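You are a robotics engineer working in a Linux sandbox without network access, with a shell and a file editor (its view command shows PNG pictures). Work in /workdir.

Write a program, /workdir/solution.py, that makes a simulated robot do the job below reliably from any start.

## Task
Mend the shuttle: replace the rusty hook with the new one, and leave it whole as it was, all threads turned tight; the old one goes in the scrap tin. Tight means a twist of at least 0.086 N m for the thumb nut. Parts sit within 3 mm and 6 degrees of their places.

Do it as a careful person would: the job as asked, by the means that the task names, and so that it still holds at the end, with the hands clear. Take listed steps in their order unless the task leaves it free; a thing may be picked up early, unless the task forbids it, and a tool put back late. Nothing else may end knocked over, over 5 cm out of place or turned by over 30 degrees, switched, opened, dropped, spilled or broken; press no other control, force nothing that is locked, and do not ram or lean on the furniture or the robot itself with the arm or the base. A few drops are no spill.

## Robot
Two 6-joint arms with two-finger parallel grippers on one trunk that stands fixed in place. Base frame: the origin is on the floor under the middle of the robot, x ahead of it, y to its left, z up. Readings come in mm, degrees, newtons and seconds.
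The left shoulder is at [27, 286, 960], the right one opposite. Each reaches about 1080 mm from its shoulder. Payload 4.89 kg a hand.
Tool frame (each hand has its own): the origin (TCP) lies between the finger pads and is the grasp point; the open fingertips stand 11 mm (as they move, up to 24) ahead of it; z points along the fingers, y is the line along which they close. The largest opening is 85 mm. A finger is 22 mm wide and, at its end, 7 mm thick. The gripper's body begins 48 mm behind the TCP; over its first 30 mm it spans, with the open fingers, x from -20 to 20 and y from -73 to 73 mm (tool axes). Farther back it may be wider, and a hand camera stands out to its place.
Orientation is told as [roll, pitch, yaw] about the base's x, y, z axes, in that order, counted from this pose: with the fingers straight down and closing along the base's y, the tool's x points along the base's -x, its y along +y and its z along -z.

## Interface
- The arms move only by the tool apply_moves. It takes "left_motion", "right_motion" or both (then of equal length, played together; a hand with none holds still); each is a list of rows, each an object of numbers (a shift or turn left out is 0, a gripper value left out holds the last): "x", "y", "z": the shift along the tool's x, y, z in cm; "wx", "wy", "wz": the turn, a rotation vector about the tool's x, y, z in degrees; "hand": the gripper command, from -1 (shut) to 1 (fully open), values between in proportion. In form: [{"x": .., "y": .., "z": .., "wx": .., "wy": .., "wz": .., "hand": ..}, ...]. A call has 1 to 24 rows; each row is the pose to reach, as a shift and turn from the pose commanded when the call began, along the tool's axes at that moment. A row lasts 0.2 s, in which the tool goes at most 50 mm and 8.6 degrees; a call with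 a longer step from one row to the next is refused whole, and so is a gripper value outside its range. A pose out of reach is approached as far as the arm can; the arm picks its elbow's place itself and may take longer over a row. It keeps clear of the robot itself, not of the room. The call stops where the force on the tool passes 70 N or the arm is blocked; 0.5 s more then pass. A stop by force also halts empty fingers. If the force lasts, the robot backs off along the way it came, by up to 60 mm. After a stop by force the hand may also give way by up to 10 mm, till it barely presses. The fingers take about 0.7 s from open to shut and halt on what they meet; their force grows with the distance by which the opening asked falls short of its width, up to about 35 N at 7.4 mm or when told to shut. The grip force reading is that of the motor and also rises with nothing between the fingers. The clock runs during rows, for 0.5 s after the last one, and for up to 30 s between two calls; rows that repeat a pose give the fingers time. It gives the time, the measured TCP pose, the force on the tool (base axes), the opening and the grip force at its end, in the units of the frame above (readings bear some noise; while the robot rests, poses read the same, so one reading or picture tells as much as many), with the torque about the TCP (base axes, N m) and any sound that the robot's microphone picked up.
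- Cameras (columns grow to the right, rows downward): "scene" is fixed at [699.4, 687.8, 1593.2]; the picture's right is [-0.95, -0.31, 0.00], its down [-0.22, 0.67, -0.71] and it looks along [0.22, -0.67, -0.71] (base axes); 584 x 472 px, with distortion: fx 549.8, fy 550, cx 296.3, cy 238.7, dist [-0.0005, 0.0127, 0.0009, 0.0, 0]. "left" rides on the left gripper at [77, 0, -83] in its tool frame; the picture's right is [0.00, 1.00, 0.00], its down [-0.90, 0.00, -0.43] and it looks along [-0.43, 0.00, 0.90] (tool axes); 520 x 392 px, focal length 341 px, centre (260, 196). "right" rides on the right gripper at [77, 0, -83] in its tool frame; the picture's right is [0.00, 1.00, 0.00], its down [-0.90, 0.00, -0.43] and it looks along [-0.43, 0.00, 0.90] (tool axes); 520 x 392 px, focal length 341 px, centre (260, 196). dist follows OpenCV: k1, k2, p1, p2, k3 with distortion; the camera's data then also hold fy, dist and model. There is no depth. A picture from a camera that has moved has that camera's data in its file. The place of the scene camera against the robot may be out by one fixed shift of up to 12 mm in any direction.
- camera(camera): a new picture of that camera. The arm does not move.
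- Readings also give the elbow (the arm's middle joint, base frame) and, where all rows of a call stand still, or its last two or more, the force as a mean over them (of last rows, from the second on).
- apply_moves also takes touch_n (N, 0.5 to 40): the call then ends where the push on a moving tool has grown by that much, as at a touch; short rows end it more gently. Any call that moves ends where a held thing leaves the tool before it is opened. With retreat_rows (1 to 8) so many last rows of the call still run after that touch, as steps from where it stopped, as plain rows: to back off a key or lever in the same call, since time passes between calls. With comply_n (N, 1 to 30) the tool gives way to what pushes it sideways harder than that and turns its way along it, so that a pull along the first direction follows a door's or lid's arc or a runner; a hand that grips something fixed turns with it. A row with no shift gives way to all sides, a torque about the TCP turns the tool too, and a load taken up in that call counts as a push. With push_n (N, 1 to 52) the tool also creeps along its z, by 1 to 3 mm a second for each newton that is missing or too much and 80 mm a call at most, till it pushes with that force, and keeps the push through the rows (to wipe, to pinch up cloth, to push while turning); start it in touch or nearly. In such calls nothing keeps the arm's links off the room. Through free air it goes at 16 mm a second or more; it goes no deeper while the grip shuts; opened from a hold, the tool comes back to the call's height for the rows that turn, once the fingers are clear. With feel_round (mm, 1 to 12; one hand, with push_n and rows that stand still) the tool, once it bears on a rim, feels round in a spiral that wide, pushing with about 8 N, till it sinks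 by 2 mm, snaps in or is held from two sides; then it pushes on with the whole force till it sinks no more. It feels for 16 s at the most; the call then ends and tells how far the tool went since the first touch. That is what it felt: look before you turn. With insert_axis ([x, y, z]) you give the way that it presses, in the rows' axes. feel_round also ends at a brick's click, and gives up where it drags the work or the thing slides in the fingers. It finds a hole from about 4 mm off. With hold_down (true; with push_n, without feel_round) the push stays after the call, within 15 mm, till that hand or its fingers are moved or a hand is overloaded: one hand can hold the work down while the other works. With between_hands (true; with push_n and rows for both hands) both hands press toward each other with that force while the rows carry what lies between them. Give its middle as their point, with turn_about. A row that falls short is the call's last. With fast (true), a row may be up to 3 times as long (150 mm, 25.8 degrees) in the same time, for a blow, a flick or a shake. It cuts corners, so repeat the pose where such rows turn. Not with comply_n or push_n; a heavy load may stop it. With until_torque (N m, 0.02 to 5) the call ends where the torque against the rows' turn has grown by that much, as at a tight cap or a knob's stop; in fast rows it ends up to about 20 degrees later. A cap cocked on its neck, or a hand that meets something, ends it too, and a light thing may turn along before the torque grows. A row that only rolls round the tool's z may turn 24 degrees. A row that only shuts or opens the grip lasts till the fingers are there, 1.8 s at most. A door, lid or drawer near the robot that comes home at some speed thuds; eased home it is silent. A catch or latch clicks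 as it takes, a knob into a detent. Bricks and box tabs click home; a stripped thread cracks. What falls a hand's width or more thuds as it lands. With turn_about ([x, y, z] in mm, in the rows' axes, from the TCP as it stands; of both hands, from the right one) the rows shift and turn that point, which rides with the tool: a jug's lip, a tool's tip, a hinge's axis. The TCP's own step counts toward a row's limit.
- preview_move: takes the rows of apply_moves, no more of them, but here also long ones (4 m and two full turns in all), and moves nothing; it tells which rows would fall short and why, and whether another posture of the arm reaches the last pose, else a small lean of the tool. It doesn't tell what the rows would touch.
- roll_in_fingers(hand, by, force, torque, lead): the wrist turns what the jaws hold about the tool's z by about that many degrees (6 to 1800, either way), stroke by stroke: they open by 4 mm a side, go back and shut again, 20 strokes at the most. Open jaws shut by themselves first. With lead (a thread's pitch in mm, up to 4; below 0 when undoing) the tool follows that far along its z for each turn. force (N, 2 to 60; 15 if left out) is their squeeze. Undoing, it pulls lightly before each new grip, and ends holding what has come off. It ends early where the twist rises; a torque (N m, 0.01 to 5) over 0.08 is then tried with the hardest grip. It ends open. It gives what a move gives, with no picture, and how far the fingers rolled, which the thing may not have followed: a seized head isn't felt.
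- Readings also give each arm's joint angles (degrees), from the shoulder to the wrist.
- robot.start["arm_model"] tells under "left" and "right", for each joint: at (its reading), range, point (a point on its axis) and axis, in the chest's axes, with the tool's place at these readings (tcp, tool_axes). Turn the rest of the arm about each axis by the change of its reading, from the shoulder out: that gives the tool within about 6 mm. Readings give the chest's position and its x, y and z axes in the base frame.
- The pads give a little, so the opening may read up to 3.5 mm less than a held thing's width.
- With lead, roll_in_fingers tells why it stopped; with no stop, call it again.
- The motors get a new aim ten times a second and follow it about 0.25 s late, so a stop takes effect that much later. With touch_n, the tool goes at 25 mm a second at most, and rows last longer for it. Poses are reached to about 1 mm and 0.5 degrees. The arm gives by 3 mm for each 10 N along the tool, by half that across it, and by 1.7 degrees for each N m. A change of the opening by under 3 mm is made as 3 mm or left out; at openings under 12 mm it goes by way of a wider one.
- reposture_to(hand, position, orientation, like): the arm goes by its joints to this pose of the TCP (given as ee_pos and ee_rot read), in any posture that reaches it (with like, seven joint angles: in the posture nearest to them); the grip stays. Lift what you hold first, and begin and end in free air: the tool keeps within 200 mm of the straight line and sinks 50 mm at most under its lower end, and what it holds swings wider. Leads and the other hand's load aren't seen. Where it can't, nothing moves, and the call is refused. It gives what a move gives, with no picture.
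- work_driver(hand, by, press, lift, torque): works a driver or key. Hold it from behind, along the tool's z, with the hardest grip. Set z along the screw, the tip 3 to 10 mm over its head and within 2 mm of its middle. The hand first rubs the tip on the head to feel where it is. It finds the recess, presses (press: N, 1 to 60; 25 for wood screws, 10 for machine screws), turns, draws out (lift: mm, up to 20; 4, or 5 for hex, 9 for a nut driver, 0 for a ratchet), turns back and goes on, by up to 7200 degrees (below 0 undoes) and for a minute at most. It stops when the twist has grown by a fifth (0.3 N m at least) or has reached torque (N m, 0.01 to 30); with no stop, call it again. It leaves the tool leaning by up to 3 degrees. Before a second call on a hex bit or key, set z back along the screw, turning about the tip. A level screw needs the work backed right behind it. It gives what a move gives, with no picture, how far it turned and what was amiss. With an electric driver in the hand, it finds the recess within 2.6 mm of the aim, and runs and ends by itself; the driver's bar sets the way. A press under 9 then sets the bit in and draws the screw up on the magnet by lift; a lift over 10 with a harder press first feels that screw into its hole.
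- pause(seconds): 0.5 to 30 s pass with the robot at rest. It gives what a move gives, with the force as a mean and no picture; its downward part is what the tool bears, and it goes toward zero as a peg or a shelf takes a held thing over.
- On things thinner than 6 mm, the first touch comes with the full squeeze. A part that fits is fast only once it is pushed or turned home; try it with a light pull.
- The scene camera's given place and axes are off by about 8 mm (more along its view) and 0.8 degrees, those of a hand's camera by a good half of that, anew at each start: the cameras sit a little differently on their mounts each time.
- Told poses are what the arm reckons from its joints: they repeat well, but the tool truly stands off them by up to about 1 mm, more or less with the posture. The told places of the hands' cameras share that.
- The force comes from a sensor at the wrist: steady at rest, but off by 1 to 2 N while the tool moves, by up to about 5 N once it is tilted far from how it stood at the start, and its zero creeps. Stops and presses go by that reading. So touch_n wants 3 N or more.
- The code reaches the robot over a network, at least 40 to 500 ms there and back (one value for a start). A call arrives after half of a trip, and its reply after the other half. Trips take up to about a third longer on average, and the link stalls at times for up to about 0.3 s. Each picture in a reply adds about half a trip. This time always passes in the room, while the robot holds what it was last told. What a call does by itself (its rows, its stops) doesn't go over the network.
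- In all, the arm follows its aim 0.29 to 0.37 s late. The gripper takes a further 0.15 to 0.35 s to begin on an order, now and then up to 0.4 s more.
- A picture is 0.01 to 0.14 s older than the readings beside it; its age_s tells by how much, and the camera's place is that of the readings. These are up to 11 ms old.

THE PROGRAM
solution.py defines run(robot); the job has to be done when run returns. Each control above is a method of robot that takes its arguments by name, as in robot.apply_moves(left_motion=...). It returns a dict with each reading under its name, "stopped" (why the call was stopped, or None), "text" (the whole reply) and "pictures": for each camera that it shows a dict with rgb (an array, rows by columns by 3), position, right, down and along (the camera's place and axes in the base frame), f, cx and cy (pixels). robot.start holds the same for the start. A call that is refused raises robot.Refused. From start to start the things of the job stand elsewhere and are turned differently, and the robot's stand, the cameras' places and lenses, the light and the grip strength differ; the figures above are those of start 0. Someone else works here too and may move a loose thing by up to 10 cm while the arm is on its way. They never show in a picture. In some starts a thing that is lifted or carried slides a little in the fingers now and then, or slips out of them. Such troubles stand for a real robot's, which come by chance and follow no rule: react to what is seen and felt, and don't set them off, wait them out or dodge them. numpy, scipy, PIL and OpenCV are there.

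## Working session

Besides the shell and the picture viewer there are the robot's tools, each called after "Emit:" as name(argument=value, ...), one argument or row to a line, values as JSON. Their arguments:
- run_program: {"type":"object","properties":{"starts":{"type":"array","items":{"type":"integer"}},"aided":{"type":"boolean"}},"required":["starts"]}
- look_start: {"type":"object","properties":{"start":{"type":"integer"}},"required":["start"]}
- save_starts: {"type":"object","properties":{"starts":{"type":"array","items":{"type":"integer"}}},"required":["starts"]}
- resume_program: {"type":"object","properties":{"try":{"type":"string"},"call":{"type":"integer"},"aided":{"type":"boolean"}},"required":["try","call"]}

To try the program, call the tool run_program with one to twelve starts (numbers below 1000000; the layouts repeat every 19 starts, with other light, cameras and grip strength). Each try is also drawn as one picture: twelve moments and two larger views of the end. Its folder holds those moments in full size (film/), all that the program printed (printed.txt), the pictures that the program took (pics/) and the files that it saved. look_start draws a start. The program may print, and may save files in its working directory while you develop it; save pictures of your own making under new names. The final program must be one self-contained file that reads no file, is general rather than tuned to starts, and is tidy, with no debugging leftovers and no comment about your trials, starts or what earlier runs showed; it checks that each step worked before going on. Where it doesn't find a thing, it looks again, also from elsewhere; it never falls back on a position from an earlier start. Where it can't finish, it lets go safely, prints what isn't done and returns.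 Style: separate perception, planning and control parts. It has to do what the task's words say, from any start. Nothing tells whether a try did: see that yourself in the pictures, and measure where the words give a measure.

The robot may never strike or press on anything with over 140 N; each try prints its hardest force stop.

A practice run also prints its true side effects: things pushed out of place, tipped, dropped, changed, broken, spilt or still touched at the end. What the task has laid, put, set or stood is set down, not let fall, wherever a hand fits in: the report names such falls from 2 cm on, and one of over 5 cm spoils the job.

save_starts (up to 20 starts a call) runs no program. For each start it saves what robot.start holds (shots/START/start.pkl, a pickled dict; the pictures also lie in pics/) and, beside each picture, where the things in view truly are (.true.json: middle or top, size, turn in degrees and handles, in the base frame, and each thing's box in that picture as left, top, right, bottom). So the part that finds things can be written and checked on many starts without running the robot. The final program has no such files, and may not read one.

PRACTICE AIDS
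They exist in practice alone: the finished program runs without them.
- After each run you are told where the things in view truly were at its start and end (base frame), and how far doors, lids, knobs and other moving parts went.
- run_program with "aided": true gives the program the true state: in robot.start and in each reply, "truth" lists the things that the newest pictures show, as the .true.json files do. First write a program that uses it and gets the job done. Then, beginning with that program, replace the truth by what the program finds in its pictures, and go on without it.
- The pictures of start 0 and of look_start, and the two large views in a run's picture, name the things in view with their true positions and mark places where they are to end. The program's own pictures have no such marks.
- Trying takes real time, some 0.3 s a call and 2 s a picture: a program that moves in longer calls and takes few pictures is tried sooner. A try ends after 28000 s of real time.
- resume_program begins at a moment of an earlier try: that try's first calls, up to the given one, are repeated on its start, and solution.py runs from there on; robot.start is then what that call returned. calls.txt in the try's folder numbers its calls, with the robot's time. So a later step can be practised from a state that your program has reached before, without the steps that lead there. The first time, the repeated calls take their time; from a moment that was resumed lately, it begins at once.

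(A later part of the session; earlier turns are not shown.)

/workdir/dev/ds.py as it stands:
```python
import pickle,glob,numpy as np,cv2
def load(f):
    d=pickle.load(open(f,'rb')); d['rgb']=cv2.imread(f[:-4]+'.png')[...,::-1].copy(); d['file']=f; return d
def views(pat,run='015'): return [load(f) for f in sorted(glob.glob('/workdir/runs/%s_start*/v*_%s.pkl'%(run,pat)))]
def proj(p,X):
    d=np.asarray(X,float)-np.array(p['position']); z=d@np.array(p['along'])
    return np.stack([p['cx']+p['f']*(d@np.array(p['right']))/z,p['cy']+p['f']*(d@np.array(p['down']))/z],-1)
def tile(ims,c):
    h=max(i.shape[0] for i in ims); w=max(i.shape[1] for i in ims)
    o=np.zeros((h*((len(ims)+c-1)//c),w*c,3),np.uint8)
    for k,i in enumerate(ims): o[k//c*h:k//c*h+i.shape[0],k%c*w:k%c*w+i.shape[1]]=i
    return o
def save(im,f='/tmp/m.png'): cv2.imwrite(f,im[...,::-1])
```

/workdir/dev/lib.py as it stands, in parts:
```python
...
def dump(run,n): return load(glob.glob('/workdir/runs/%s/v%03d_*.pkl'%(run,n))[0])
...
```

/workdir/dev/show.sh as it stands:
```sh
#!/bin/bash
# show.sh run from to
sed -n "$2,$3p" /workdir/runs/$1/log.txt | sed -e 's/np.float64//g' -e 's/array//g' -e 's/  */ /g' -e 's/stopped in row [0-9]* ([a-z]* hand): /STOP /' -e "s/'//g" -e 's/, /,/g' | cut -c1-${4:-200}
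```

Emit:
run_program(
  starts=[160,161,162,163,164,165,166,167,168,169,170,171],
  aided=true,
)

```text
start 160: the program ran to its end; ended at 2235 s after 619 calls; force stops 0; side effects: none; picture: runs/029_start160/film.png
truly, at the start (base frame, mm): new hook middle [897.0, 84.0, 747.0], turned -29.0 degrees; shuttle cover middle [795.0, -50.0, 850.0], turned -90.0 degrees; scrap tin top [880.0, 239.0, 744.0], turned -48.0 degrees; cream sewing machine middle [864.0, -190.0, 807.0], turned -90.0 degrees; scrap tin middle [880.0, 239.0, 751.0], turned -48.0 degrees
truly, at the end (base frame, mm): new hook middle [795.0, -50.0, 841.0], turned -91.0 degrees; race ring middle [795.0, -50.0, 843.0], turned -90.0 degrees; thumb nut middle [795.0, -12.0, 853.0], turned -115.0 degrees; thumb nut middle [795.0, -88.0, 853.0], turned -116.0 degrees; shuttle cover middle [795.0, -50.0, 850.0], turned -90.0 degrees; rusty hook middle [879.0, 238.0, 751.0], turned -88.0 degrees; scrap tin top [880.0, 239.0, 744.0], turned -48.0 degrees
cover: it isn't between the fingers
bobbin case: it isn't between the fingers
race ring: it isn't between the fingers
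rusty hook: it isn't between the fingers
race ring: it isn't between the fingers
bobbin case: it isn't between the fingers
cover: it isn't between the fingers
The shuttle is mended, and the rusty hook is in the tin.

start 161: the program ran to its end; ended at 1992 s after 599 calls; force stops 0; side effects: none; picture: runs/029_start161/film.png
truly, at the start (base frame, mm): new hook middle [916.0, 49.0, 747.0], turned 160.0 degrees; shuttle cover middle [795.0, -100.0, 850.0], turned -90.0 degrees; scrap tin top [806.0, 128.0, 744.0], turned -178.0 degrees; cream sewing machine middle [864.0, -240.0, 807.0], turned -90.0 degrees; scrap tin middle [806.0, 128.0, 751.0], turned -178.0 degrees
truly, at the end (base frame, mm): new hook middle [795.0, -100.0, 841.0], turned -89.0 degrees; shuttle cover middle [794.0, -100.0, 850.0], turned -90.0 degrees; rusty hook middle [805.0, 127.0, 751.0], turned -105.0 degrees; scrap tin top [806.0, 128.0, 744.0], turned -178.0 degrees
inner thumb nut: it slides past its thread, so it is upside down
The shuttle is mended, and the rusty hook is in the tin.

start 162: the program ran to its end; ended at 1856 s after 493 calls; force stops 0; side effects: none; picture: runs/029_start162/film.png
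truly, at the start (base frame, mm): new hook middle [781.0, 107.0, 747.0], turned -151.0 degrees; shuttle cover middle [745.0, -150.0, 850.0], turned -90.0 degrees; scrap tin top [827.0, 231.0, 744.0], turned -67.0 degrees; cream sewing machine middle [814.0, -290.0, 807.0], turned -90.0 degrees
truly, at the end (base frame, mm): new hook middle [745.0, -151.0, 841.0], turned -90.0 degrees; race ring middle [588.0, -110.0, 751.0], turned -75.0 degrees; wound bobbin middle [592.0, -30.0, 746.0], turned -68.0 degrees; thumb nut middle [592.0, -110.0, 746.0], turned 68.0 degrees; thumb nut middle [592.0, -69.0, 746.0], turned 112.0 degrees; bobbin case middle [592.0, 20.0, 748.0], turned -90.0 degrees; shuttle cover middle [592.0, -360.0, 760.0], turned -90.0 degrees; rusty hook middle [828.0, 229.0, 751.0], turned -90.0 degrees; scrap tin top [828.0, 231.0, 744.0], turned -67.0 degrees; cream sewing machine middle [814.0, -290.0, 807.0], turned -90.0 degrees
cover: it isn't between the fingers
bobbin case: it isn't between the fingers
inner thumb nut: it isn't between the fingers
outer thumb nut: it isn't between the fingers
race ring: it isn't between the fingers
rusty hook: it isn't between the fingers
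race ring: it isn't between the fingers
race ring: it isn't between the fingers
race ring: it isn't between the fingers
Stopped: the outer thumb nut isn't to be seen. Not done: fit the race ring, fit the outer thumb nut, fit the inner thumb nut, fit the bobbin, fit the bobbin case, fit the cover.

start 163: the program ran to its end; ended at 1947 s after 596 calls; force stops 0; side effects: none; picture: runs/029_start163/film.png
truly, at the start (base frame, mm): new hook middle [786.0, 84.0, 747.0], turned -92.0 degrees; shuttle cover middle [695.0, -50.0, 850.0], turned -90.0 degrees; scrap tin top [676.0, 230.0, 744.0], turned -86.0 degrees; scrap tin middle [676.0, 230.0, 751.0], turned -86.0 degrees; cream sewing machine middle [764.0, -190.0, 807.0], turned -90.0 degrees
truly, at the end (base frame, mm): new hook middle [695.0, -50.0, 841.0], turned -92.0 degrees; shuttle cover middle [695.0, -50.0, 850.0], turned -90.0 degrees; rusty hook middle [666.0, 230.0, 751.0], turned -132.0 degrees; scrap tin top [676.0, 230.0, 744.0], turned -86.0 degrees; scrap tin middle [676.0, 230.0, 751.0], turned -86.0 degrees; cream sewing machine middle [764.0, -190.0, 807.0], turned -90.0 degrees
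inner thumb nut: it slides past its thread, so it is upside down
The shuttle is mended, and the rusty hook is in the tin.

start 164: the program ran to its end; ended at 1473 s after 437 calls; force stops 0; side effects: none; picture: runs/029_start164/film.png
truly, at the start (base frame, mm): new hook middle [765.0, 90.0, 747.0], turned -135.0 degrees; shuttle cover middle [745.0, -50.0, 850.0], turned -90.0 degrees; scrap tin top [736.0, 319.0, 744.0], turned -69.0 degrees; scrap tin middle [736.0, 319.0, 751.0], turned -69.0 degrees
truly, at the end (base frame, mm): 
cover: it isn't between the fingers
bobbin: it isn't between the fingers
outer thumb nut: it isn't between the fingers
race ring: it isn't between the fingers
new hook: it isn't between the fingers
new hook: it isn't between the fingers
race ring: it isn't between the fingers
Stopped: the race ring isn't to be seen. Not done: fit the race ring, fit the outer thumb nut, fit the inner thumb nut, fit the bobbin, fit the bobbin case, fit the cover.

start 165: the program ran to its end; ended at 2047 s after 621 calls; force stops 0; side effects: none; picture: runs/029_start165/film.png
truly, at the start (base frame, mm): new hook middle [813.0, -43.0, 747.0], turned 93.0 degrees; shuttle cover middle [745.0, -150.0, 850.0], turned -90.0 degrees; scrap tin top [826.0, 198.0, 744.0], turned -122.0 degrees; cream sewing machine middle [814.0, -290.0, 807.0], turned -90.0 degrees
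truly, at the end (base frame, mm): new hook middle [745.0, -151.0, 841.0], turned -90.0 degrees; shuttle cover middle [745.0, -150.0, 850.0], turned -90.0 degrees; rusty hook middle [825.0, 197.0, 751.0], turned -120.0 degrees; scrap tin top [826.0, 198.0, 744.0], turned -122.0 degrees; cream sewing machine middle [814.0, -290.0, 807.0], turned -90.0 degrees
bobbin case: it doesn't stand where it was put
inner thumb nut: it slides past its thread, so it is upside down
The shuttle is mended, and the rusty hook is in the tin.

start 166: the program ran to its end; ended at 1984 s after 638 calls; force stops 0; side effects: none; picture: runs/029_start166/film.png
truly, at the start (base frame, mm): new hook middle [822.0, 51.0, 747.0], turned -36.0 degrees; shuttle cover middle [695.0, -100.0, 850.0], turned -90.0 degrees; scrap tin top [680.0, 195.0, 744.0], turned -71.0 degrees; cream sewing machine middle [764.0, -240.0, 807.0], turned -90.0 degrees; scrap tin middle [680.0, 195.0, 751.0], turned -71.0 degrees
truly, at the end (base frame, mm): new hook middle [694.0, -100.0, 841.0], turned -92.0 degrees; shuttle cover middle [694.0, -100.0, 850.0], turned -89.0 degrees; rusty hook middle [681.0, 195.0, 751.0], turned -90.0 degrees; scrap tin top [680.0, 195.0, 744.0], turned -71.0 degrees; cream sewing machine middle [764.0, -240.0, 807.0], turned -90.0 degrees; scrap tin middle [680.0, 195.0, 751.0], turned -71.0 degrees
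inner thumb nut: it isn't between the fingers
inner thumb nut: it slides past its thread, so it is upside down
inner thumb nut: it isn't between the fingers
inner thumb nut: it slides past its thread, so it is upside down
The shuttle is mended, and the rusty hook is in the tin.

start 167: the program ran to its end; ended at 3373 s after 1017 calls; force stops 0; side effects: none; picture: runs/029_start167/film.png
truly, at the start (base frame, mm): new hook middle [888.0, -35.0, 747.0], turned -121.0 degrees; shuttle cover middle [845.0, -150.0, 850.0], turned -90.0 degrees; scrap tin top [798.0, 10.0, 744.0], turned -85.0 degrees; cream sewing machine middle [914.0, -290.0, 807.0], turned -90.0 degrees; scrap tin middle [798.0, 10.0, 751.0], turned -85.0 degrees
truly, at the end (base frame, mm): new hook middle [845.0, -150.0, 841.0], turned -91.0 degrees; race ring middle [852.0, -29.0, 758.0], turned -113.0 degrees; wound bobbin middle [692.0, -30.0, 746.0], turned -67.0 degrees; thumb nut middle [692.0, -97.0, 746.0], turned -113.0 degrees; thumb nut middle [692.0, -67.0, 746.0], turned 68.0 degrees; bobbin case middle [692.0, 21.0, 748.0], turned -90.0 degrees; shuttle cover middle [691.0, -359.0, 792.0], turned 90.0 degrees; rusty hook middle [795.0, 20.0, 751.0], turned 151.0 degrees; scrap tin top [796.0, 17.0, 744.0], turned -82.0 degrees; scrap tin middle [796.0, 17.0, 751.0], turned -82.0 degrees; cream sewing machine middle [914.0, -290.0, 807.0], turned -90.0 degrees; leaflet middle [1075.0, 215.0, 873.0], turned -98.0 degrees
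cover: it isn't between the fingers
inner thumb nut: it isn't between the fingers
outer thumb nut: it isn't between the fingers
race ring: it isn't between the fingers
rusty hook: it isn't between the fingers
rusty hook: the fingers met something
race ring: it isn't between the fingers
race ring: it doesn't stay where it was seen
race ring: it doesn't stay where it was seen
aborted

start 168: the program ran to its end; ended at 2120 s after 670 calls; force stops 0; side effects: none; picture: runs/029_start168/film.png
truly, at the start (base frame, mm): new hook middle [878.0, 141.0, 747.0], turned -48.0 degrees; shuttle cover middle [845.0, -100.0, 850.0], turned -90.0 degrees; scrap tin top [821.0, 31.0, 744.0], turned -14.0 degrees; scrap tin middle [821.0, 31.0, 751.0], turned -14.0 degrees
truly, at the end (base frame, mm): new hook middle [844.0, -100.0, 841.0], turned -91.0 degrees; race ring middle [845.0, -101.0, 843.0], turned -90.0 degrees; wound bobbin middle [845.0, -100.0, 855.0], turned -93.0 degrees; thumb nut middle [845.0, -138.0, 853.0], turned 3.0 degrees; shuttle cover middle [845.0, -100.0, 850.0], turned -90.0 degrees; rusty hook middle [823.0, 30.0, 751.0], turned -105.0 degrees; scrap tin top [821.0, 31.0, 744.0], turned -14.0 degrees
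bobbin case: it doesn't stand where it was put
race ring: it isn't between the fingers
inner thumb nut: it slides past its thread, so it is upside down
The shuttle is mended, and the rusty hook is in the tin.

start 169: the program ran to its end; ended at 2414 s after 697 calls; force stops 0; side effects: none; picture: runs/029_start169/film.png
truly, at the start (base frame, mm): new hook middle [796.0, 125.0, 747.0], turned 126.0 degrees; shuttle cover middle [745.0, -50.0, 850.0], turned -90.0 degrees; scrap tin top [908.0, 171.0, 744.0], turned -96.0 degrees
truly, at the end (base frame, mm): new hook middle [744.0, -50.0, 841.0], turned -91.0 degrees; race ring middle [745.0, -50.0, 843.0], turned 90.0 degrees; wound bobbin middle [745.0, -50.0, 855.0], turned -135.0 degrees; thumb nut middle [745.0, -12.0, 853.0], turned 38.0 degrees; thumb nut middle [745.0, -88.0, 853.0], turned 150.0 degrees; shuttle cover middle [745.0, -50.0, 850.0], turned -90.0 degrees; rusty hook middle [908.0, 169.0, 751.0], turned -120.0 degrees; scrap tin top [908.0, 171.0, 744.0], turned -96.0 degrees
bobbin: it isn't between the fingers
inner thumb nut: it isn't between the fingers
outer thumb nut: it isn't between the fingers
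race ring: it isn't between the fingers
rusty hook: it isn't between the fingers
new hook: it isn't between the fingers
race ring: it isn't between the fingers
inner thumb nut: it isn't between the fingers
bobbin case: it isn't between the fingers
cover: it isn't between the fingers
The shuttle is mended, and the rusty hook is in the tin.

start 170: the program ran to its end; ended at 2804 s after 784 calls; force stops 0; side effects: none; picture: runs/029_start170/film.png
truly, at the start (base frame, mm): new hook middle [976.0, 117.0, 747.0], turned 111.0 degrees; shuttle cover middle [795.0, -50.0, 850.0], turned -90.0 degrees; scrap tin top [812.0, 162.0, 744.0], turned -41.0 degrees; cream sewing machine middle [864.0, -190.0, 807.0], turned -90.0 degrees
truly, at the end (base frame, mm): wound bobbin middle [795.0, -50.0, 855.0], turned -68.0 degrees; thumb nut middle [795.0, -88.0, 853.0], turned -131.0 degrees; bobbin case middle [795.0, -50.0, 857.0], turned 90.0 degrees; shuttle cover middle [795.0, -50.0, 850.0], turned -90.0 degrees; rusty hook middle [805.0, 155.0, 751.0], turned -135.0 degrees; scrap tin top [812.0, 163.0, 744.0], turned -40.0 degrees
cover: it isn't between the fingers
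bobbin case: it isn't between the fingers
bobbin: it isn't between the fingers
inner thumb nut: it isn't between the fingers
outer thumb nut: it isn't between the fingers
new hook: it isn't between the fingers
race ring: it isn't between the fingers
inner thumb nut: it isn't between the fingers
bobbin case: it isn't between the fingers
cover: it isn't between the fingers
The shuttle is mended, and the rusty hook is in the tin.

start 171: the program ran to its end; ended at 1501 s after 422 calls; force stops 0; side effects: none; picture: runs/029_start171/film.png
truly, at the start (base frame, mm): new hook middle [948.0, 235.0, 747.0], turned -19.0 degrees; shuttle cover middle [845.0, -50.0, 850.0], turned -90.0 degrees; scrap tin top [802.0, 89.0, 744.0], turned 25.0 degrees; scrap tin middle [802.0, 89.0, 751.0], turned 25.0 degrees
truly, at the end (base frame, mm): new hook middle [845.0, -50.0, 841.0], turned -92.0 degrees; race ring middle [845.0, -50.0, 843.0], turned -90.0 degrees; wound bobbin middle [692.0, 69.0, 746.0], turned -67.0 degrees; thumb nut middle [692.0, 30.0, 746.0], turned 68.0 degrees; bobbin case middle [692.0, 119.0, 748.0], turned -90.0 degrees; shuttle cover middle [693.0, -261.0, 760.0], turned 90.0 degrees; rusty hook middle [801.0, 88.0, 751.0], turned -180.0 degrees
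cover: it isn't between the fingers
inner thumb nut: it isn't between the fingers
outer thumb nut: it isn't between the fingers
race ring: it isn't between the fingers
rusty hook: it isn't between the fingers
outer thumb nut: it isn't between the fingers
Stopped: no hand can get at the outer thumb nut. Not done: fit the outer thumb nut, fit the inner thumb nut, fit the bobbin, fit the bobbin case, fit the cover.
```

```bash
cd /workdir; for r in 162 164 167 171; do echo "=== $r"; grep -n '^>>\|^!!' runs/029_start$r/log.txt | sed -e 's/np.float64//g' -e 's/array//g' -e 's/  */ /g' | cut -c1-170 | tail -14; done; grep -c '>> DROP' runs/029_*/log.txt
```

```text
=== 162
324:!! Mishap ("it isn't between the fingers",)
337:>> LANDED race ring (([ -0., 0., 104.]), 0) found True [ 744.8 -150.2 842.2] y0.2 t0 views 51 53
359:>> DONE race ring
373:>> DROP rusty hook at [ -0. 109. 138.]
377:!! Mishap ("it isn't between the fingers",)
392:>> LANDED rusty hook (([ -5., 207., 8.]), 0) found True [740. 57.6 746.9] y-0.1 t0 views 58 60
423:>> DONE rusty hook
467:>> DONE new hook
518:!! Mishap ("it isn't between the fingers",)
547:!! Mishap ("it isn't between the fingers",)
576:!! Mishap ("it isn't between the fingers",)
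682:!! Failure ("the outer thumb nut isn't to be seen",)
683:>> LOST race ring the outer thumb nut isn't to be seen
687:>> REAL 2579
=== 164
324:>> LANDED race ring None found False [743.7 71.2 752.6] y14.9 t21 views 47 49
354:>> DONE race ring
381:>> DONE rusty hook
415:>> DROP new hook at [ 13. 83. 137.]
419:!! Mishap ("it isn't between the fingers",)
435:>> LANDED new hook None found False [760.8 92.9 747.8] y17.7 t0 views 62 64
449:!! Mishap ("it isn't between the fingers",)
490:>> DONE new hook
542:>> DROP race ring at [ -0. 0. 134.]
546:!! Mishap ("it isn't between the fingers",)
591:!! Failure ("the race ring isn't to be seen",)
592:>> LANDED race ring None found False None views 79 90
593:>> LOST race ring the race ring isn't to be seen
596:>> REAL 1783
=== 167
599:>> DONE race ring
616:>> DROP rusty hook at [ -0. 128. 137.]
620:!! Mishap ("it isn't between the fingers",)
635:>> LANDED rusty hook (([-7., 96., 7.]), 180) found True [836.4 -52.1 747.2] y-180.0 t180 views 85 87
650:!! Mishap ('the fingers met something',)
691:>> DONE rusty hook
757:>> DONE new hook
812:>> DROP race ring at [ 0. 73. 134.]
816:!! Mishap ("it isn't between the fingers",)
837:>> LANDED race ring (([ 7., 120., 18.]), 38) found True [851.5 -28.1 757.9] y-23.1 t38 views 113 116
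1077:!! Mishap ("it doesn't stay where it was seen",)
1280:!! Mishap ("it doesn't stay where it was seen",)
1335:>> TIME
1336:>> REAL 3615
=== 171
297:>> LANDED race ring (([ 9., 134., 26.]), 0) found True [854.5 84.2 765.5] y17.7 t1 views 44 46
326:>> DONE race ring
343:>> DROP rusty hook at [ 1. 74. 138.]
347:!! Mishap ("it isn't between the fingers",)
364:>> LANDED rusty hook (([ 1., 17., 117.]), 39) found True [846.1 -32.3 857.4] y-0.1 t41 views 52 54
398:>> DONE rusty hook
467:>> DONE new hook
535:>> DONE race ring
551:>> DROP outer thumb nut at [ 3. 130. 133.]
555:!! Mishap ("it isn't between the fingers",)
571:>> LANDED outer thumb nut (([ 7., 132., 10.]), 0) found True [852.4 82.7 749.1] y-44.6 t0 views 78 80
573:!! Failure ('no hand can get at the outer thumb nut',)
574:>> LOST outer thumb nut no hand can get at the outer thumb nut
579:>> REAL 1862
runs/029_start160/log.txt:7
runs/029_start161/log.txt:0
runs/029_start162/log.txt:6
runs/029_start163/log.txt:0
runs/029_start164/log.txt:5
runs/029_start165/log.txt:0
runs/029_start166/log.txt:0
runs/029_start167/log.txt:6
runs/029_start168/log.txt:0
runs/029_start169/log.txt:10
runs/029_start170/log.txt:10
runs/029_start171/log.txt:6
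```

```bash
cd /workdir; dev/show.sh 029_start162 498 690 230 | grep -v '^ v[0-9]' | grep -v 'touch_n: 6' | head -120
```

```text
 c358 1487 r [744.7,-150.5,908.4] [0.0,0.0,-0.1] w70.0 F[-0.7,0.0,-0.7] T-0.01 
 c359 1490 r [745.5,-150.0,908.0] [0.1,0.0,90.2] w70.0 F[-0.4,-0.4,-0.3] T-0.02 
 track_machine [ 745. -150.1 739.4] y0.0 t0[([814.0,-290.0,807.0],-90.0)] (0.3s)
== race ring in_seat
 plan_grasp race ring (right,([ 592.6,-240.4,761.4]),([-0.,0.,78.]),62.0) (0.4s)
 c362 1494 r [744.8,-149.9,907.9] [0.1,0.0,90.2] w70.0 F[-0.7,0.3,-0.6] T0.01 
 c363 1496 r [592.0,-240.4,908.6] [0.0,0.1,78.4] w70.0 F[-0.3,-0.1,-0.5] T0.00 
 c364 1497 r [592.8,-240.4,908.4] [0.0,0.1,78.4] w62.0 F[-0.5,-0.2,-0.3] T0.00 
 confirm race ring [ 592.5 -240.5 743.4] y-0.4 t0 sc 0.78 | true [592.0,-240.0,744.0] y0 t0 (0.2s)
 c368 1508 r [592.6,-239.8,761.0] [0.0,0.1,78.4] w62.0 F[-0.7,0.1,0.0] T0.02 {touch_n: 5} 
 c369 1510 r [592.6,-239.9,761.2] [0.0,0.1,78.4] w48.8 F[-0.5,-0.3,0.2] T0.00 
 c370 1512 r [592.4,-239.9,789.2] [-0.1,0.1,78.4] w48.8 F[-0.5,0.0,-1.3] T-0.01 {touch_n: 15} 
 c371 1514 r [592.4,-135.9,788.8] [0.3,0.0,78.3] w35.6 F[-1.0,-0.4,0.0] T0.01 [STOP the held thing left the tool; the commanded pose is now the measured ]
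 c372 1516 r [592.4,-135.8,788.8] [0.2,-0.1,78.3] w0.0 F[-0.9,-0.6,0.0] T0.00 {seconds: 1.5} 
!! Mishap ("it isnt between the fingers",)
 c373 1520 r [592.2,-135.7,913.9] [0.2,-0.1,78.3] w0.0 F[-0.7,-0.4,-0.4] T-0.01 
 c374 1522 r [592.2,-135.7,913.8] [0.2,-0.1,78.3] w85.1 F[-0.6,-0.2,-0.6] T-0.01 
 leads race ring [ 596.2 -194.8 743.4] y3.0 t0 0.76; [ 598.3 -198. 743.4] y5.7 t0 0.41 | true [596.0,-194.0,744.0] y3 t0 (3.2s)
 c377 1529 r [596.2,-194.4,908.5] [-0.2,-0.4,89.9] w85.1 F[-0.4,0.3,-0.1] T0.00 
 leads race ring [ 596.2 -194.1 743.4] y3.1 t0 0.81; [ 484.1 -215. 743.4] y53.1 t0 0.16 | true [596.0,-194.0,744.0] y3 t0 (1.9s)
 c380 1537 r [595.7,-194.6,908.3] [0.3,-0.2,90.4] w85.1 F[-0.6,-0.1,-0.7] T-0.02 
 c381 1540 r [595.6,-194.7,908.5] [-0.2,-0.1,-0.1] w85.1 F[-0.8,-0.2,0.0] T0.00 
 leads race ring [ 595.7 -193.8 743.4] y3.1 t0 0.76; [ 595.7 -193.8 743.4] y3.1 t0 0.76 | true [596.0,-194.0,744.0] y3 t0 (2.5s)
 locate race ring [ 595.9 -193.9 743.4] y3.1 t0 0.77 (1.3s)
 plan_grasp race ring (right,([ 595.9,-193.9,761.4]),([ 0.,-0.,82.]),62.0) (0.8s)
 c384 1552 r [596.5,-195.1,908.7] [-0.2,-0.1,0.0] w85.1 F[-0.6,0.0,-0.4] T-0.01 
 c385 1555 r [596.1,-194.1,907.8] [-0.1,-0.1,81.9] w85.1 F[-0.6,0.0,-0.3] T-0.02 
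 c386 1556 r [596.1,-194.1,907.8] [-0.1,-0.1,81.8] w62.4 F[-0.7,-0.1,-0.4] T-0.01 
 confirm race ring [ 596.6 -193.8 743.4] y3.1 t0 sc 0.81 | true [596.0,-194.0,744.0] y3 t0 (0.2s)
 c390 1566 r [596.6,-193.8,760.8] [-0.1,-0.1,81.8] w62.4 F[-0.7,-0.1,-0.1] T0.00 {touch_n: 5} 
 c391 1568 r [596.5,-193.7,761.2] [0.0,-0.1,81.8] w48.8 F[-0.4,-0.5,-0.3] T0.00 
 c392 1573 r [596.1,-193.5,814.1] [0.0,-0.1,81.8] w48.8 F[-0.5,-0.3,-1.1] T-0.01 {touch_n: 15} 
 c393 1574 r [594.2,-126.6,813.8] [0.0,0.2,81.9] w27.7 F[-0.4,-0.5,-0.5] T0.00 [STOP the held thing left the tool; the commanded pose is now the measured ]
 c394 1576 r [594.5,-126.5,814.0] [0.0,0.1,81.9] w0.0 F[-0.4,-0.6,-0.5] T-0.01 {seconds: 1.5} 
!! Mishap ("it isnt between the fingers",)
 c395 1580 r [594.0,-126.6,924.8] [0.0,0.1,81.9] w0.0 F[-0.8,-0.4,-0.5] T-0.01 
 c396 1582 r [594.0,-126.6,924.8] [0.0,0.1,81.9] w85.1 F[-0.7,-0.4,-0.4] T-0.02 
 leads race ring [ 596.1 -170.4 743.4] y8.1 t0 0.78; [ 596.1 -170.4 743.4] y8.1 t0 0.78 | true [596.0,-169.0,744.0] y8 t0 (4.5s)
 c399 1590 r [596.3,-170.0,908.2] [0.0,0.1,90.0] w85.1 F[-0.6,-0.2,-0.1] T0.01 
 leads race ring [ 596. -169.6 743.4] y8.2 t0 0.80; [ 479.5 -201.6 743.4] y-45.9 t0 0.16 | true [596.0,-169.0,744.0] y8 t0 (3.2s)
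 c402 1599 r [595.6,-171.1,907.5] [0.0,0.1,89.9] w85.1 F[-0.6,0.0,-0.5] T-0.03 
 c403 1603 r [596.3,-170.4,907.9] [0.0,0.1,0.1] w85.1 F[-0.7,-0.4,-0.2] T0.01 
 leads race ring [ 595.4 -169.4 743.4] y8.0 t0 0.76; [ 595.4 -169.4 743.4] y8.0 t0 0.76 | true [596.0,-169.0,744.0] y8 t0 (2.3s)
 locate race ring [ 595.7 -169.5 743.4] y8.1 t0 0.77 (1.2s)
 plan_grasp race ring (right,([ 595.7,-169.5,761.4]),([ 0.,-0.,87.]),62.0) (0.7s)
 c406 1614 r [595.5,-170.4,908.0] [0.0,0.1,0.1] w85.1 F[-0.5,-0.4,-0.4] T-0.01 
 c407 1617 r [595.9,-169.1,907.9] [0.1,-0.2,86.9] w85.1 F[-0.5,-0.4,0.0] T0.00 
 c408 1618 r [595.9,-169.1,907.8] [0.1,-0.2,86.9] w62.4 F[-0.6,-0.3,-0.3] T0.00 
 confirm race ring [ 595.9 -169.7 743.4] y8.2 t0 sc 0.79 | true [596.0,-169.0,744.0] y8 t0 (0.2s)
 c412 1628 r [595.4,-169.2,761.2] [0.2,-0.2,86.9] w62.4 F[-0.7,-0.4,0.2] T-0.01 {touch_n: 5} 
 c413 1630 r [595.3,-169.4,761.6] [0.1,-0.2,86.9] w48.8 F[-0.7,-0.2,0.2] T0.00 
 c414 1634 r [595.2,-169.4,788.8] [0.1,-0.2,86.9] w48.8 F[-1.1,-0.4,-1.0] T-0.02 {touch_n: 15} 
 c415 1636 r [593.2,-49.5,789.9] [0.4,-0.3,86.8] w17.5 F[-0.9,-0.4,0.3] T-0.02 [STOP the held thing left the tool; the commanded pose is now the measured ]
 c416 1638 r [593.2,-49.3,789.9] [0.4,-0.5,86.9] w0.0 F[-0.9,-0.5,0.0] T-0.02 {seconds: 1.5} 
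!! Mishap ("it isnt between the fingers",)
 c417 1642 r [593.7,-49.3,925.0] [0.4,-0.5,86.9] w0.0 F[-0.9,-0.6,-0.6] T-0.02 
 c418 1644 r [593.7,-49.3,924.9] [0.4,-0.5,86.9] w84.8 F[-0.7,-0.6,-0.5] T-0.02 
 leads race ring [ 588.7 -115.8 743.4] y15.8 t0 0.30; [468.6 -75. 743.4] y20.2 t0 0.16 | true [588.0,-110.0,751.0] y15 t13 (2.4s)
 leads race ring [473.8 -92.9 743.4] y92.2 t0 0.21; [ 594.3 -119.6 743.4] y22.0 t0 0.16 | true [588.0,-110.0,751.0] y15 t13 (2.9s)
 c423 1658 r [592.9,-50.7,907.7] [0.0,0.4,90.3] w84.8 F[-0.5,-0.5,-0.2] T-0.01 
 c424 1661 r [593.4,-49.9,908.3] [-0.1,0.0,-0.3] w84.8 F[-1.0,-0.1,-0.1] T-0.01 
 leads race ring | true [588.0,-110.0,751.0] y15 t13 (1.9s)
 locate race ring [472.8 -93.3 749.3] y90.6 t12 0.11 (5.5s)
 c427 1675 r [593.4,-49.8,908.2] [0.1,-0.4,0.3] w84.8 F[-1.0,-0.1,-0.3] T-0.02 
 c428 1678 r [593.5,-50.0,907.8] [-0.2,0.2,-90.3] w84.8 F[-0.7,-0.2,0.0] T-0.01 
 leads race ring [470.5 14.1 743.4] y51.3 t0 0.30; [ 588.4 -104.8 754.9] y14.3 t0 0.25 | true [588.0,-110.0,751.0] y15 t13 (2.1s)
 locate race ring [ 587.8 -109.9 749.6] y14.9 t12 0.72 (1.9s)
 c431 1688 r [592.6,-50.2,907.9] [-0.1,-0.1,-89.9] w84.8 F[-0.6,0.1,-0.4] T-0.03 
 c432 1694 r [592.5,-106.6,934.6] [-0.1,-0.3,82.2] w84.8 F[-0.8,0.3,-0.1] T0.00 
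 c433 1695 r [593.0,-108.0,935.9] [0.2,0.4,90.0] w84.8 F[-0.9,-0.2,-0.4] T-0.01 
 leads outer thumb nut [ 591.5 -115.7 765.7] y67.4 t0 0.76; [591.9 -74.8 756.4] y67.4 t0 0.56 | true [592.0,-110.0,746.0] y158 t0 (0.8s)
 leads outer thumb nut [ 592.6 -119.6 765.7] y67.4 t0 0.46; [593.4 -80.6 759.9] y103.6 t90 0.42 | true [592.0,-110.0,746.0] y158 t0 (0.7s)
 c437 1704 r [591.7,-116.3,907.7] [0.0,-0.3,89.9] w84.8 F[-0.4,-0.1,-0.8] T-0.02 
 c438 1708 r [591.7,-115.4,908.5] [-0.1,-0.3,0.1] w84.8 F[-0.8,-0.2,-0.3] T-0.02 
 leads outer thumb nut [ 583.6 -111. 765.7] y67.4 t0 0.50; [587. -71.6 756.4] y67.4 t0 0.30 | true [592.0,-110.0,746.0] y158 t0 (0.6s)
 locate outer thumb nut [ 584.1 -111.7 765.7] y67.4 t0 0.15 (2.6s)
 c441 1716 r [591.1,-115.9,907.8] [-0.3,0.1,0.1] w84.8 F[-0.6,0.1,-0.3] T-0.03 
 c442 1720 r [591.2,-115.7,907.9] [-0.1,0.3,-90.1] w84.8 F[-1.0,-0.2,-0.6] T-0.01 
 leads outer thumb nut [593.5 -67.4 756.4] y67.4 t0 0.64; [ 591.2 -100.7 769.2] y-69.4 t90 0.32 | true [592.0,-110.0,746.0] y158 t0 (0.6s)
 locate outer thumb nut [ 513.4 -214.6 743.3] y92.8 t90 0.21 (3.9s)
 c445 1730 r [591.9,-115.7,907.5] [0.1,-0.1,-90.0] w84.8 F[-0.7,-0.3,-0.6] T-0.04 
 c446 1736 r [591.9,-76.9,908.2] [0.1,-0.1,82.4] w84.8 F[-0.8,-0.5,-0.4] T-0.02 
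 c447 1737 r [592.1,-74.3,908.4] [0.1,-0.1,89.7] w84.8 F[-0.6,-0.8,-0.3] T0.00 
 leads outer thumb nut [593.3 -76.5 759.9] y102.7 t90 0.50; [591.7 -74.6 756.4] y67.4 t0 0.49 | true [592.0,-110.0,746.0] y158 t0 (0.5s)
 c450 1744 r [591.9,-75.0,907.9] [0.0,0.2,90.0] w84.8 F[-0.5,-0.4,-0.4] T0.00 
 c451 1747 r [591.9,-75.1,908.2] [-0.2,-0.1,0.2] w84.8 F[-0.8,-0.1,-0.4] T-0.01 
 leads outer thumb nut [ 582.8 -104.7 765.7] y67.4 t0 0.61; [ 513.5 -187.4 748.4] y-89.9 t90 0.37 | true [592.0,-110.0,746.0] y158 t0 (0.6s)
 locate outer thumb nut [592.9 -76.3 759.9] y106.8 t90 0.19 (2.7s)
 c454 1757 r [591.7,-74.8,907.9] [0.3,0.1,-0.2] w84.8 F[-0.4,-0.4,-0.7] T-0.04 
 c455 1760 r [591.7,-74.8,907.9] [0.1,-0.1,-90.0] w84.8 F[-0.8,0.0,-0.1] T-0.01 
 leads outer thumb nut [593. -63.9 756.4] y67.4 t0 0.47; [593.8 -62.9 759.9] y-78.2 t90 0.36 | true [592.0,-110.0,746.0] y158 t0 (0.6s)
 locate outer thumb nut [592.3 -64.2 756.4] y67.4 t0 0.13 (4.4s)
 c458 1772 r [591.8,-74.8,908.0] [0.1,-0.1,-89.9] w84.8 F[-0.9,-0.3,-0.6] T-0.02 
 c459 1775 r [593.3,-108.4,935.6] [0.2,0.1,0.0] w84.8 F[-0.8,-0.2,-0.3] T-0.03 
 leads outer thumb nut [ 585.9 -110. 765.7] y67.4 t0 0.73; [588.5 -70.2 756.4] y67.4 t0 0.41 | true [592.0,-110.0,746.0] y158 t0 (0.9s)
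 c461 1780 r [592.7,-108.7,935.2] [0.2,0.1,-90.0] w84.8 F[-0.8,-0.2,-0.3] T-0.01 
 leads outer thumb nut [592.7 -67.2 756.4] y67.4 t0 0.75; [ 591.8 -103.7 765.7] y67.4 t0 0.66 | true [592.0,-110.0,746.0] y158 t0 (1.0s)
 c463 1784 r [500.6,-380.1,1091.5] [-0.2,0.2,0.0] w84.8 F[-0.7,0.0,-0.1] T-0.03 
 c465 1788 l [619.6,250.0,1080.0] [-0.3,0.1,0.2] w85.1 F[-0.1,0.2,0.5] T0.02 
 leads outer thumb nut [706.5 503.3 748.4] y95.3 t90 0.18; [798.7 502.4 748.4] y86.4 t90 0.18 | true [592.0,-110.0,746.0] y158 t0 (0.4s)
 c467 1790 l [700.0,149.9,1079.9] [0.3,-15.0,-0.2] w85.1 F[-0.8,0.7,-0.1] T-0.02 
 leads outer thumb nut | true [592.0,-110.0,746.0] y158 t0 (0.4s)
 c469 1794 l [500.4,380.4,1089.2] [0.0,-0.1,0.1] w85.1 F[0.6,-0.3,0.4] T0.00 
 c470 1796 r [599.5,-119.2,1080.1] [0.1,0.1,0.0] w84.8 F[-0.7,-0.8,0.0] T-0.01 
 leads outer thumb nut [ 586.8 -110.4 765.7] y67.4 t0 0.88; [587.8 -70.1 756.4] y67.4 t0 0.43 | true [592.0,-110.0,746.0] y158 t0 (0.7s)
 c472 1799 r [640.3,-301.0,1080.1] [0.2,0.0,0.0] w84.8 F[-0.9,-0.1,-0.3] T-0.01 
 leads outer thumb nut [ 589. -119. 765.7] y67.4 t0 0.74; [590.8 -77.3 759.9] y99.1 t90 0.54 | true [592.0,-110.0,746.0] y158 t0 (0.8s)
 c474 1803 r [700.5,1.1,1078.7] [-0.2,-14.9,-0.2] w84.8 F[-0.9,-0.7,-0.1] T0.03 
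 leads outer thumb nut [751.4 -87.4 838.4] y153.6 t90 0.19; [755.1 -89.5 838.4] y-28.3 t90 0.17 (0.8s)
 c477 1809 r [499.6,-379.9,1087.7] [0.1,-0.2,0.2] w84.8 F[-0.7,0.1,-0.2] T-0.02 
 c479 1812 l [560.0,400.1,1079.9] [0.1,0.1,-0.4] w85.1 F[-0.2,0.2,0.7] T0.01 
 leads outer thumb nut [509.4 118.6 748.4] y91.4 t90 0.35; [543.7 640.2 748.4] y-95.6 t90 0.23 (0.4s)
 c481 1816 l [511.0,117.7,909.1] [-0.2,0.3,90.2] w85.1 F[0.4,0.6,0.6] T0.02 
 leads outer thumb nut [513.7 271.4 748.4] y89.7 t90 0.28; [513.9 235.4 748.4] y91.3 t90 0.21 (0.5s)
 c484 1823 l [509.0,118.7,908.0] [0.0,-0.2,90.2] w85.1 F[0.1,0.1,-0.2] T0.01 
 c485 1826 l [509.6,119.1,908.1] [-0.1,-0.2,0.0] w85.1 F[-0.2,0.0,0.3] T0.01 
 leads outer thumb nut [466.5 225.5 748.4] y-108.6 t90 0.33; [486.6 206.8 748.4] y-116.5 t90 0.26 (0.6s)
 locate outer thumb nut [466.5 225.6 748.4] y-108.5 t90 0.16 (3.8s)
 c488 1837 l [509.1,117.5,907.9] [-0.2,0.2,-0.3] w85.1 F[0.1,0.1,-0.1] T0.00 
 c489 1840 l [509.6,118.7,908.1] [-0.1,0.1,-89.8] w85.1 F[0.0,0.1,0.5] T0.00 
```

```bash
cd /workdir; dev/show.sh 029_start164 536 596 250 | grep -v '^ c[0-9]'; dev/show.sh 029_start167 812 1000 230 | grep -v '^ c[0-9]'
```

```text
>> DROP race ring at [ -0. 0. 134.]
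!! Mishap ("it isnt between the fingers",)
 v079 search c410
 leads race ring [748.2 -53.9 834.3] y-0.3 t0 0.26; [ 498.3 -117. 744.3] y1.5 t0 0.18 (3.6s)
 v080 inspect c412
 leads race ring [747.7 -50.3 834.3] y-5.3 t0 0.21; [745. -57.4 843.3] y0.1 t0 0.20 (5.1s)
 v081 inspect c414
 leads race ring [738.8 -49.9 853.3] y-0.0 t0 0.16; [ 701.4 -222.9 834.3] y3.4 t0 0.14 (5.0s)
 locate race ring [700.9 -95.5 838.8] y-0.9 t57 0.23 (7.2s)
 v082 inspect c416
 leads race ring [746.3 -48.1 853.3] y0.1 t0 0.17; [744.7 -43.1 834.3] y-0.0 t0 0.17 (5.5s)
 locate race ring [744.7 -49.8 843.3] y0.1 t0 0.18 (11.2s)
 v083 search c418
 leads race ring [740.6 -53.6 853.3] y-0.8 t0 0.19; [ 700.7 -155.8 834.3] y-0.1 t0 0.12 (3.1s)
 v084 search c420
 leads race ring [681.4 -38. 834.3] y-0.1 t0 0.18; [745. -57.8 834.3] y0.3 t0 0.17 (3.1s)
 v085 search c423
 leads race ring [896.4 623.6 744.3] y-67.0 t0 0.15; [715.1 -16.5 834.3] y34.1 t0 0.12 (1.5s)
 v086 search c425
 leads race ring [741. -39. 843.3] y-0.4 t0 0.20; [741. -39.1 843.3] y-0.4 t0 0.20 (2.4s)
 v087 search c428
 leads race ring [732.3 -44.8 834.3] y19.5 t0 0.14 (1.9s)
 v088 search c430
 leads race ring [684.5 -96.2 834.3] y0.0 t0 0.16; [732.4 -50.8 834.3] y11.8 t0 0.16 (2.2s)
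 v089 search c432
 leads race ring (2.8s)
 v090 search c436
 leads race ring [790.2 697.4 744.3] y16.4 t0 0.11 (0.9s)
!! Failure ("the race ring isnt to be seen",)
>> LANDED race ring None found False None views 79 90
>> LOST race ring the race ring isnt to be seen
END
>> REAL 1783
>> DROP race ring at [ 0. 73. 134.]
!! Mishap ("it isnt between the fingers",)
 v113 search c624
 leads race ring [858.2 -26.3 743.7] y-26.1 t0 0.22; [857.9 -25.8 743.7] y-25.3 t0 0.21 | true [852.0,-29.0,758.0] y-23 t38 (4.7s)
 v114 inspect c626
 leads race ring [858.4 -25.7 743.7] y-24.6 t0 0.19; [ 781. -154.7 833.7] y0.2 t0 0.17 | true [852.0,-29.0,758.0] y-23 t38 (4.2s)
 v115 inspect c630
 leads race ring [851.2 -30. 743.7] y-24.2 t0 0.35; [851.2 -30. 743.7] y-24.1 t0 0.35 | true [852.0,-29.0,758.0] y-23 t38 (4.9s)
 locate race ring [851.4 -28.2 757.8] y-23.1 t38 0.62 (9.1s)
 v116 inspect c634
 leads race ring [ 839. -133.6 842.7] y-0.7 t0 0.19; [ 838.8 -133.2 842.7] y-1.1 t0 0.19 | true [852.0,-29.0,758.0] y-23 t38 (4.9s)
 locate race ring [851.5 -28.1 757.9] y-23.1 t38 0.62 (13.3s)
>> LANDED race ring (([ 7.,120.,18.]),38) found True [851.5 -28.1 757.9] y-23.1 t38 views 113 116
 plan_grasp race ring None (0.3s)
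 v117 search c646
 leads race ring [850.5 -21.6 743.7] y-22.5 t0 0.24; [852.1 -20.1 743.7] y-21.4 t0 0.24 | true [852.0,-29.0,758.0] y-23 t38 (5.0s)
 v118 inspect c650
 leads race ring [842.5 -11. 743.7] y-34.9 t0 0.16 | true [852.0,-29.0,758.0] y-23 t38 (7.4s)
 v119 inspect c654
 leads race ring | true [852.0,-29.0,758.0] y-23 t38 (2.1s)
 locate race ring [852.3 -29.4 759.1] y-28.9 t45 0.23 (3.3s)
 v120 inspect c658
 leads race ring [854.2 -23. 743.7] y-23.5 t0 0.17 | true [852.0,-29.0,758.0] y-23 t38 (2.6s)
 locate race ring [851.2 -27.3 757.4] y-23.9 t36 0.40 (8.0s)
 v121 search c662
 leads race ring [780.7 -98.4 833.7] y-93.5 t0 0.12 | true [852.0,-29.0,758.0] y-23 t38 (4.3s)
 v122 search c666
 leads race ring [854.9 -22.4 743.7] y-22.9 t0 0.25; [858.2 -24. 743.7] y-17.5 t0 0.15 | true [852.0,-29.0,758.0] y-23 t38 (3.0s)
 v123 search c671
 leads race ring [861.3 518.1 743.7] y24.0 t0 0.21 | true [852.0,-29.0,758.0] y-23 t38 (0.8s)
 v124 search c673
 leads race ring [1073.3 611.4 743.7] y-27.5 t0 0.15; [888.1 520.2 743.7] y-113.2 t0 0.15 | true [852.0,-29.0,758.0] y-23 t38 (1.5s)
 v125 search c677
 leads race ring [ 828.7 -150.2 842.7] y0.0 t0 0.18; [ 828.7 -150.2 842.7] y0.0 t0 0.18 | true [852.0,-29.0,758.0] y-23 t38 (1.5s)
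 v126 search c679
 leads race ring [ 839.3 -151.5 833.7] y-1.6 t0 0.24; [852.5 -16.8 743.7] y-33.8 t0 0.18 | true [852.0,-29.0,758.0] y-23 t38 (2.8s)
 v127 search c682
 leads race ring [ 832.2 -140.6 842.7] y0.3 t0 0.21; [ 833.3 -145.5 833.7] y-9.1 t0 0.20 | true [852.0,-29.0,758.0] y-23 t38 (1.5s)
 v128 search c685
 leads race ring [816.4 599. 743.7] y-16.2 t0 0.16; [823.1 727.1 743.7] y30.9 t0 0.15 | true [852.0,-29.0,758.0] y-23 t38 (0.9s)
 plan_grasp race ring None (0.3s)
 v129 search c700
 leads race ring [849.4 -20.9 743.7] y-23.8 t0 0.29; [851.2 -20.2 743.7] y-22.2 t0 0.25 | true [852.0,-29.0,758.0] y-23 t38 (4.7s)
 v130 inspect c704
 leads race ring [851.7 -18.6 743.7] y1.5 t0 0.14; [860.9 -81.8 833.7] y24.2 t0 0.10 | true [852.0,-29.0,758.0] y-23 t38 (6.4s)
 v131 inspect c708
 leads race ring [861.5 -27.9 743.7] y-23.8 t0 0.11 | true [852.0,-29.0,758.0] y-23 t38 (1.8s)
 locate race ring [852.7 -28.4 759.6] y-24.2 t34 0.34 (6.1s)
 v132 inspect c712
 leads race ring [854.3 -24. 743.7] y-23.7 t0 0.16 | true [852.0,-29.0,758.0] y-23 t38 (2.5s)
 locate race ring [852.5 -28.2 759.6] y-24.4 t34 0.35 (13.5s)
 v133 inspect c716
 leads race ring [852.7 -24.8 743.7] y-23.4 t0 0.33 | true [852.0,-29.0,758.0] y-23 t38 (3.8s)
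 v134 inspect c720
 leads race ring [ 828.9 -100.8 833.7] y-27.2 t0 0.12 | true [852.0,-29.0,758.0] y-23 t38 (1.3s)
 locate race ring [851.7 -27.8 757.6] y-23.0 t38 0.65 (5.5s)
 plan_grasp race ring None (0.3s)
 v135 search c732
 leads race ring [851.9 -20.4 743.7] y-21.5 t0 0.25; [851.7 -19.9 743.7] y-21.9 t0 0.25 | true [852.0,-29.0,758.0] y-23 t38 (4.7s)
 v136 inspect c736
 leads race ring [843.8 -11.5 743.7] y-33.4 t0 0.17 | true [852.0,-29.0,758.0] y-23 t38 (6.4s)
 v137 inspect c740
 leads race ring | true [852.0,-29.0,758.0] y-23 t38 (1.9s)
 locate race ring [852.9 -29.1 760. ] y-28.0 t53 0.29 (3.0s)
 v138 inspect c744
 leads race ring [853.9 -22.7 743.7] y-22.8 t0 0.16 | true [852.0,-29.0,758.0] y-23 t38 (2.3s)
 locate race ring [851.5 -27.8 758.3] y-23.0 t38 0.63 (8.2s)
 plan_grasp race ring None (0.3s)
 v139 search c756
 leads race ring [852.3 -20.5 743.7] y-24.1 t0 0.23; [851.8 -19.1 743.7] y-21.9 t0 0.23 | true [852.0,-29.0,758.0] y-23 t38 (4.5s)
 v140 inspect c760
 leads race ring [842.2 -10.9 743.7] y-35.5 t0 0.17 | true [852.0,-29.0,758.0] y-23 t38 (6.6s)
```

```bash
cd /workdir; export OMP_NUM_THREADS=1; cat dev/t_why.py; cat > /tmp/a.py <<'E'
exec(open('/workdir/dev/lib.py').read())
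ims=[dump(r,n)['rgb'] for r,n in (('029_start167',114),('029_start167',115),('029_start167',116),('029_start171',79),('029_start171',80),('029_start164',80),('029_start164',81),('029_start164',82),('029_start164',79))]
save(tile(ims,3))
E
python /tmp/a.py; dev/show.sh 029_start167 836 852
```

```text
exec(open('/workdir/dev/lib.py').read())
import collections
def why(b,p,target=in_row):
    terrain=b.terrain(p); c=collections.Counter(); rises=[]
    for cost,g in sorted(grasp_options(b,p,'right'),key=lambda o:o[0]):
        if not accessible(terrain,g.side,g.tool): c['inaccessible']+=1; continue
        rise=max(blocked_by(terrain,g.tool,g.width,g.opening,3.0),0); rises.append(rise)
        if rise>0.4*p.kind.faces[0].depth: c['blocked']+=1; continue
        tool=g.tool.shifted(UP*rise); g=replace(g,tool=tool,hold=tool.inverse()*g.tool*g.hold)
        if c['landing']+c['route']+c['ok']>6: c['more']+=1; continue
        l=in_row(b,g)
        if not l: c['landing']+=1; continue
        c['ok' if plan_carry(b,g,tool,l.tool) else 'route']+=1
    return dict(c),np.round(sorted(rises)[:3],1)
def setpose(b,p,xyz,tilt,yaw):
    b.place(p,Pose(xyz,turn(x=tilt,z=yaw)))
if __name__=='__main__':
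    for run,n,name in (('021_start9',42,'outer thumb nut'),('021_start11',22,'bobbin case'),('021_start12',15,'cover'),('021_start18',113,'cover'),('021_start18',94,'bobbin'),('021_start13',84,'outer thumb nut'),('021_start8',66,'new hook')):
        fs=sorted(glob.glob('/workdir/runs/%s/v*.pkl'%run)); d=dump(run,min(n,len(fs)))
        print(run,n,d['tag'],{k:(v[0] and Pose(*d['state']['machine']).inverse()(v[0][0]).round().tolist()) for k,v in d['state']['parts'].items()})
 locate race ring [851.5 -28.1 757.9] y-23.1 t38 0.62 (13.3s)
>> LANDED race ring (([ 7.,120.,18.]),38) found True [851.5 -28.1 757.9] y-23.1 t38 views 113 116
 plan_grasp race ring None (0.3s)
 c635 2115 r [845.1,-75.7,910.5] [-0.2,-0.2,-45.0] w85.2 F[-0.7,0.3,-0.2] T-0.02 
 c636 2119 r [854.6,-25.3,910.8] [0.1,-15.1,44.8] w85.2 F[-0.1,-0.1,-0.2] T0.01 
 c637 2121 r [854.5,-25.2,910.7] [0.1,-15.1,44.7] w0.0 F[-0.6,0.0,-0.2] T-0.01 
 c638 2126 r [854.7,-25.5,814.7] [0.1,-15.1,44.7] w0.0 F[-0.3,-0.2,0.2] T0.01 {touch_n: 6} 
 c639 2129 r [854.7,-24.9,793.8] [0.1,-15.1,45.2] w0.0 F[-0.6,0.7,0.4] T-0.02 {touch_n: 3} 
 c640 2132 r [891.9,-9.4,792.8] [0.1,-15.1,45.2] w0.0 F[-1.1,0.2,-0.1] T-0.02 {touch_n: 15} 
 c641 2134 r [891.5,-9.0,827.8] [0.1,-15.1,45.2] w0.0 F[-0.7,0.2,-0.5] T-0.02 
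 c642 2136 r [891.6,-8.8,910.0] [0.1,-15.1,45.2] w0.0 F[-0.2,0.1,0.2] T0.00 
 c643 2138 r [888.5,-56.3,910.9] [0.1,-14.5,89.7] w0.0 F[-0.8,0.3,-0.2] T0.00 
 c644 2140 r [888.5,-56.2,910.9] [0.1,-14.5,89.7] w85.2 F[-0.5,0.5,-0.3] T0.00 
 c645 2141 r [888.9,-57.3,907.8] [-0.1,-15.2,89.7] w85.2 F[-0.5,1.1,-0.1] T-0.01 {touch_n: 6} 
 v117 search c646
 leads race ring [850.5 -21.6 743.7] y-22.5 t0 0.24; [852.1 -20.1 743.7] y-21.4 t0 0.24 | true [852.0,-29.0,758.0] y-23 t38 (5.0s)
 c647 2147 r [888.9,-57.1,911.4] [-0.1,-15.2,89.7] w85.2 F[-0.4,0.5,-0.4] T-0.01 
```

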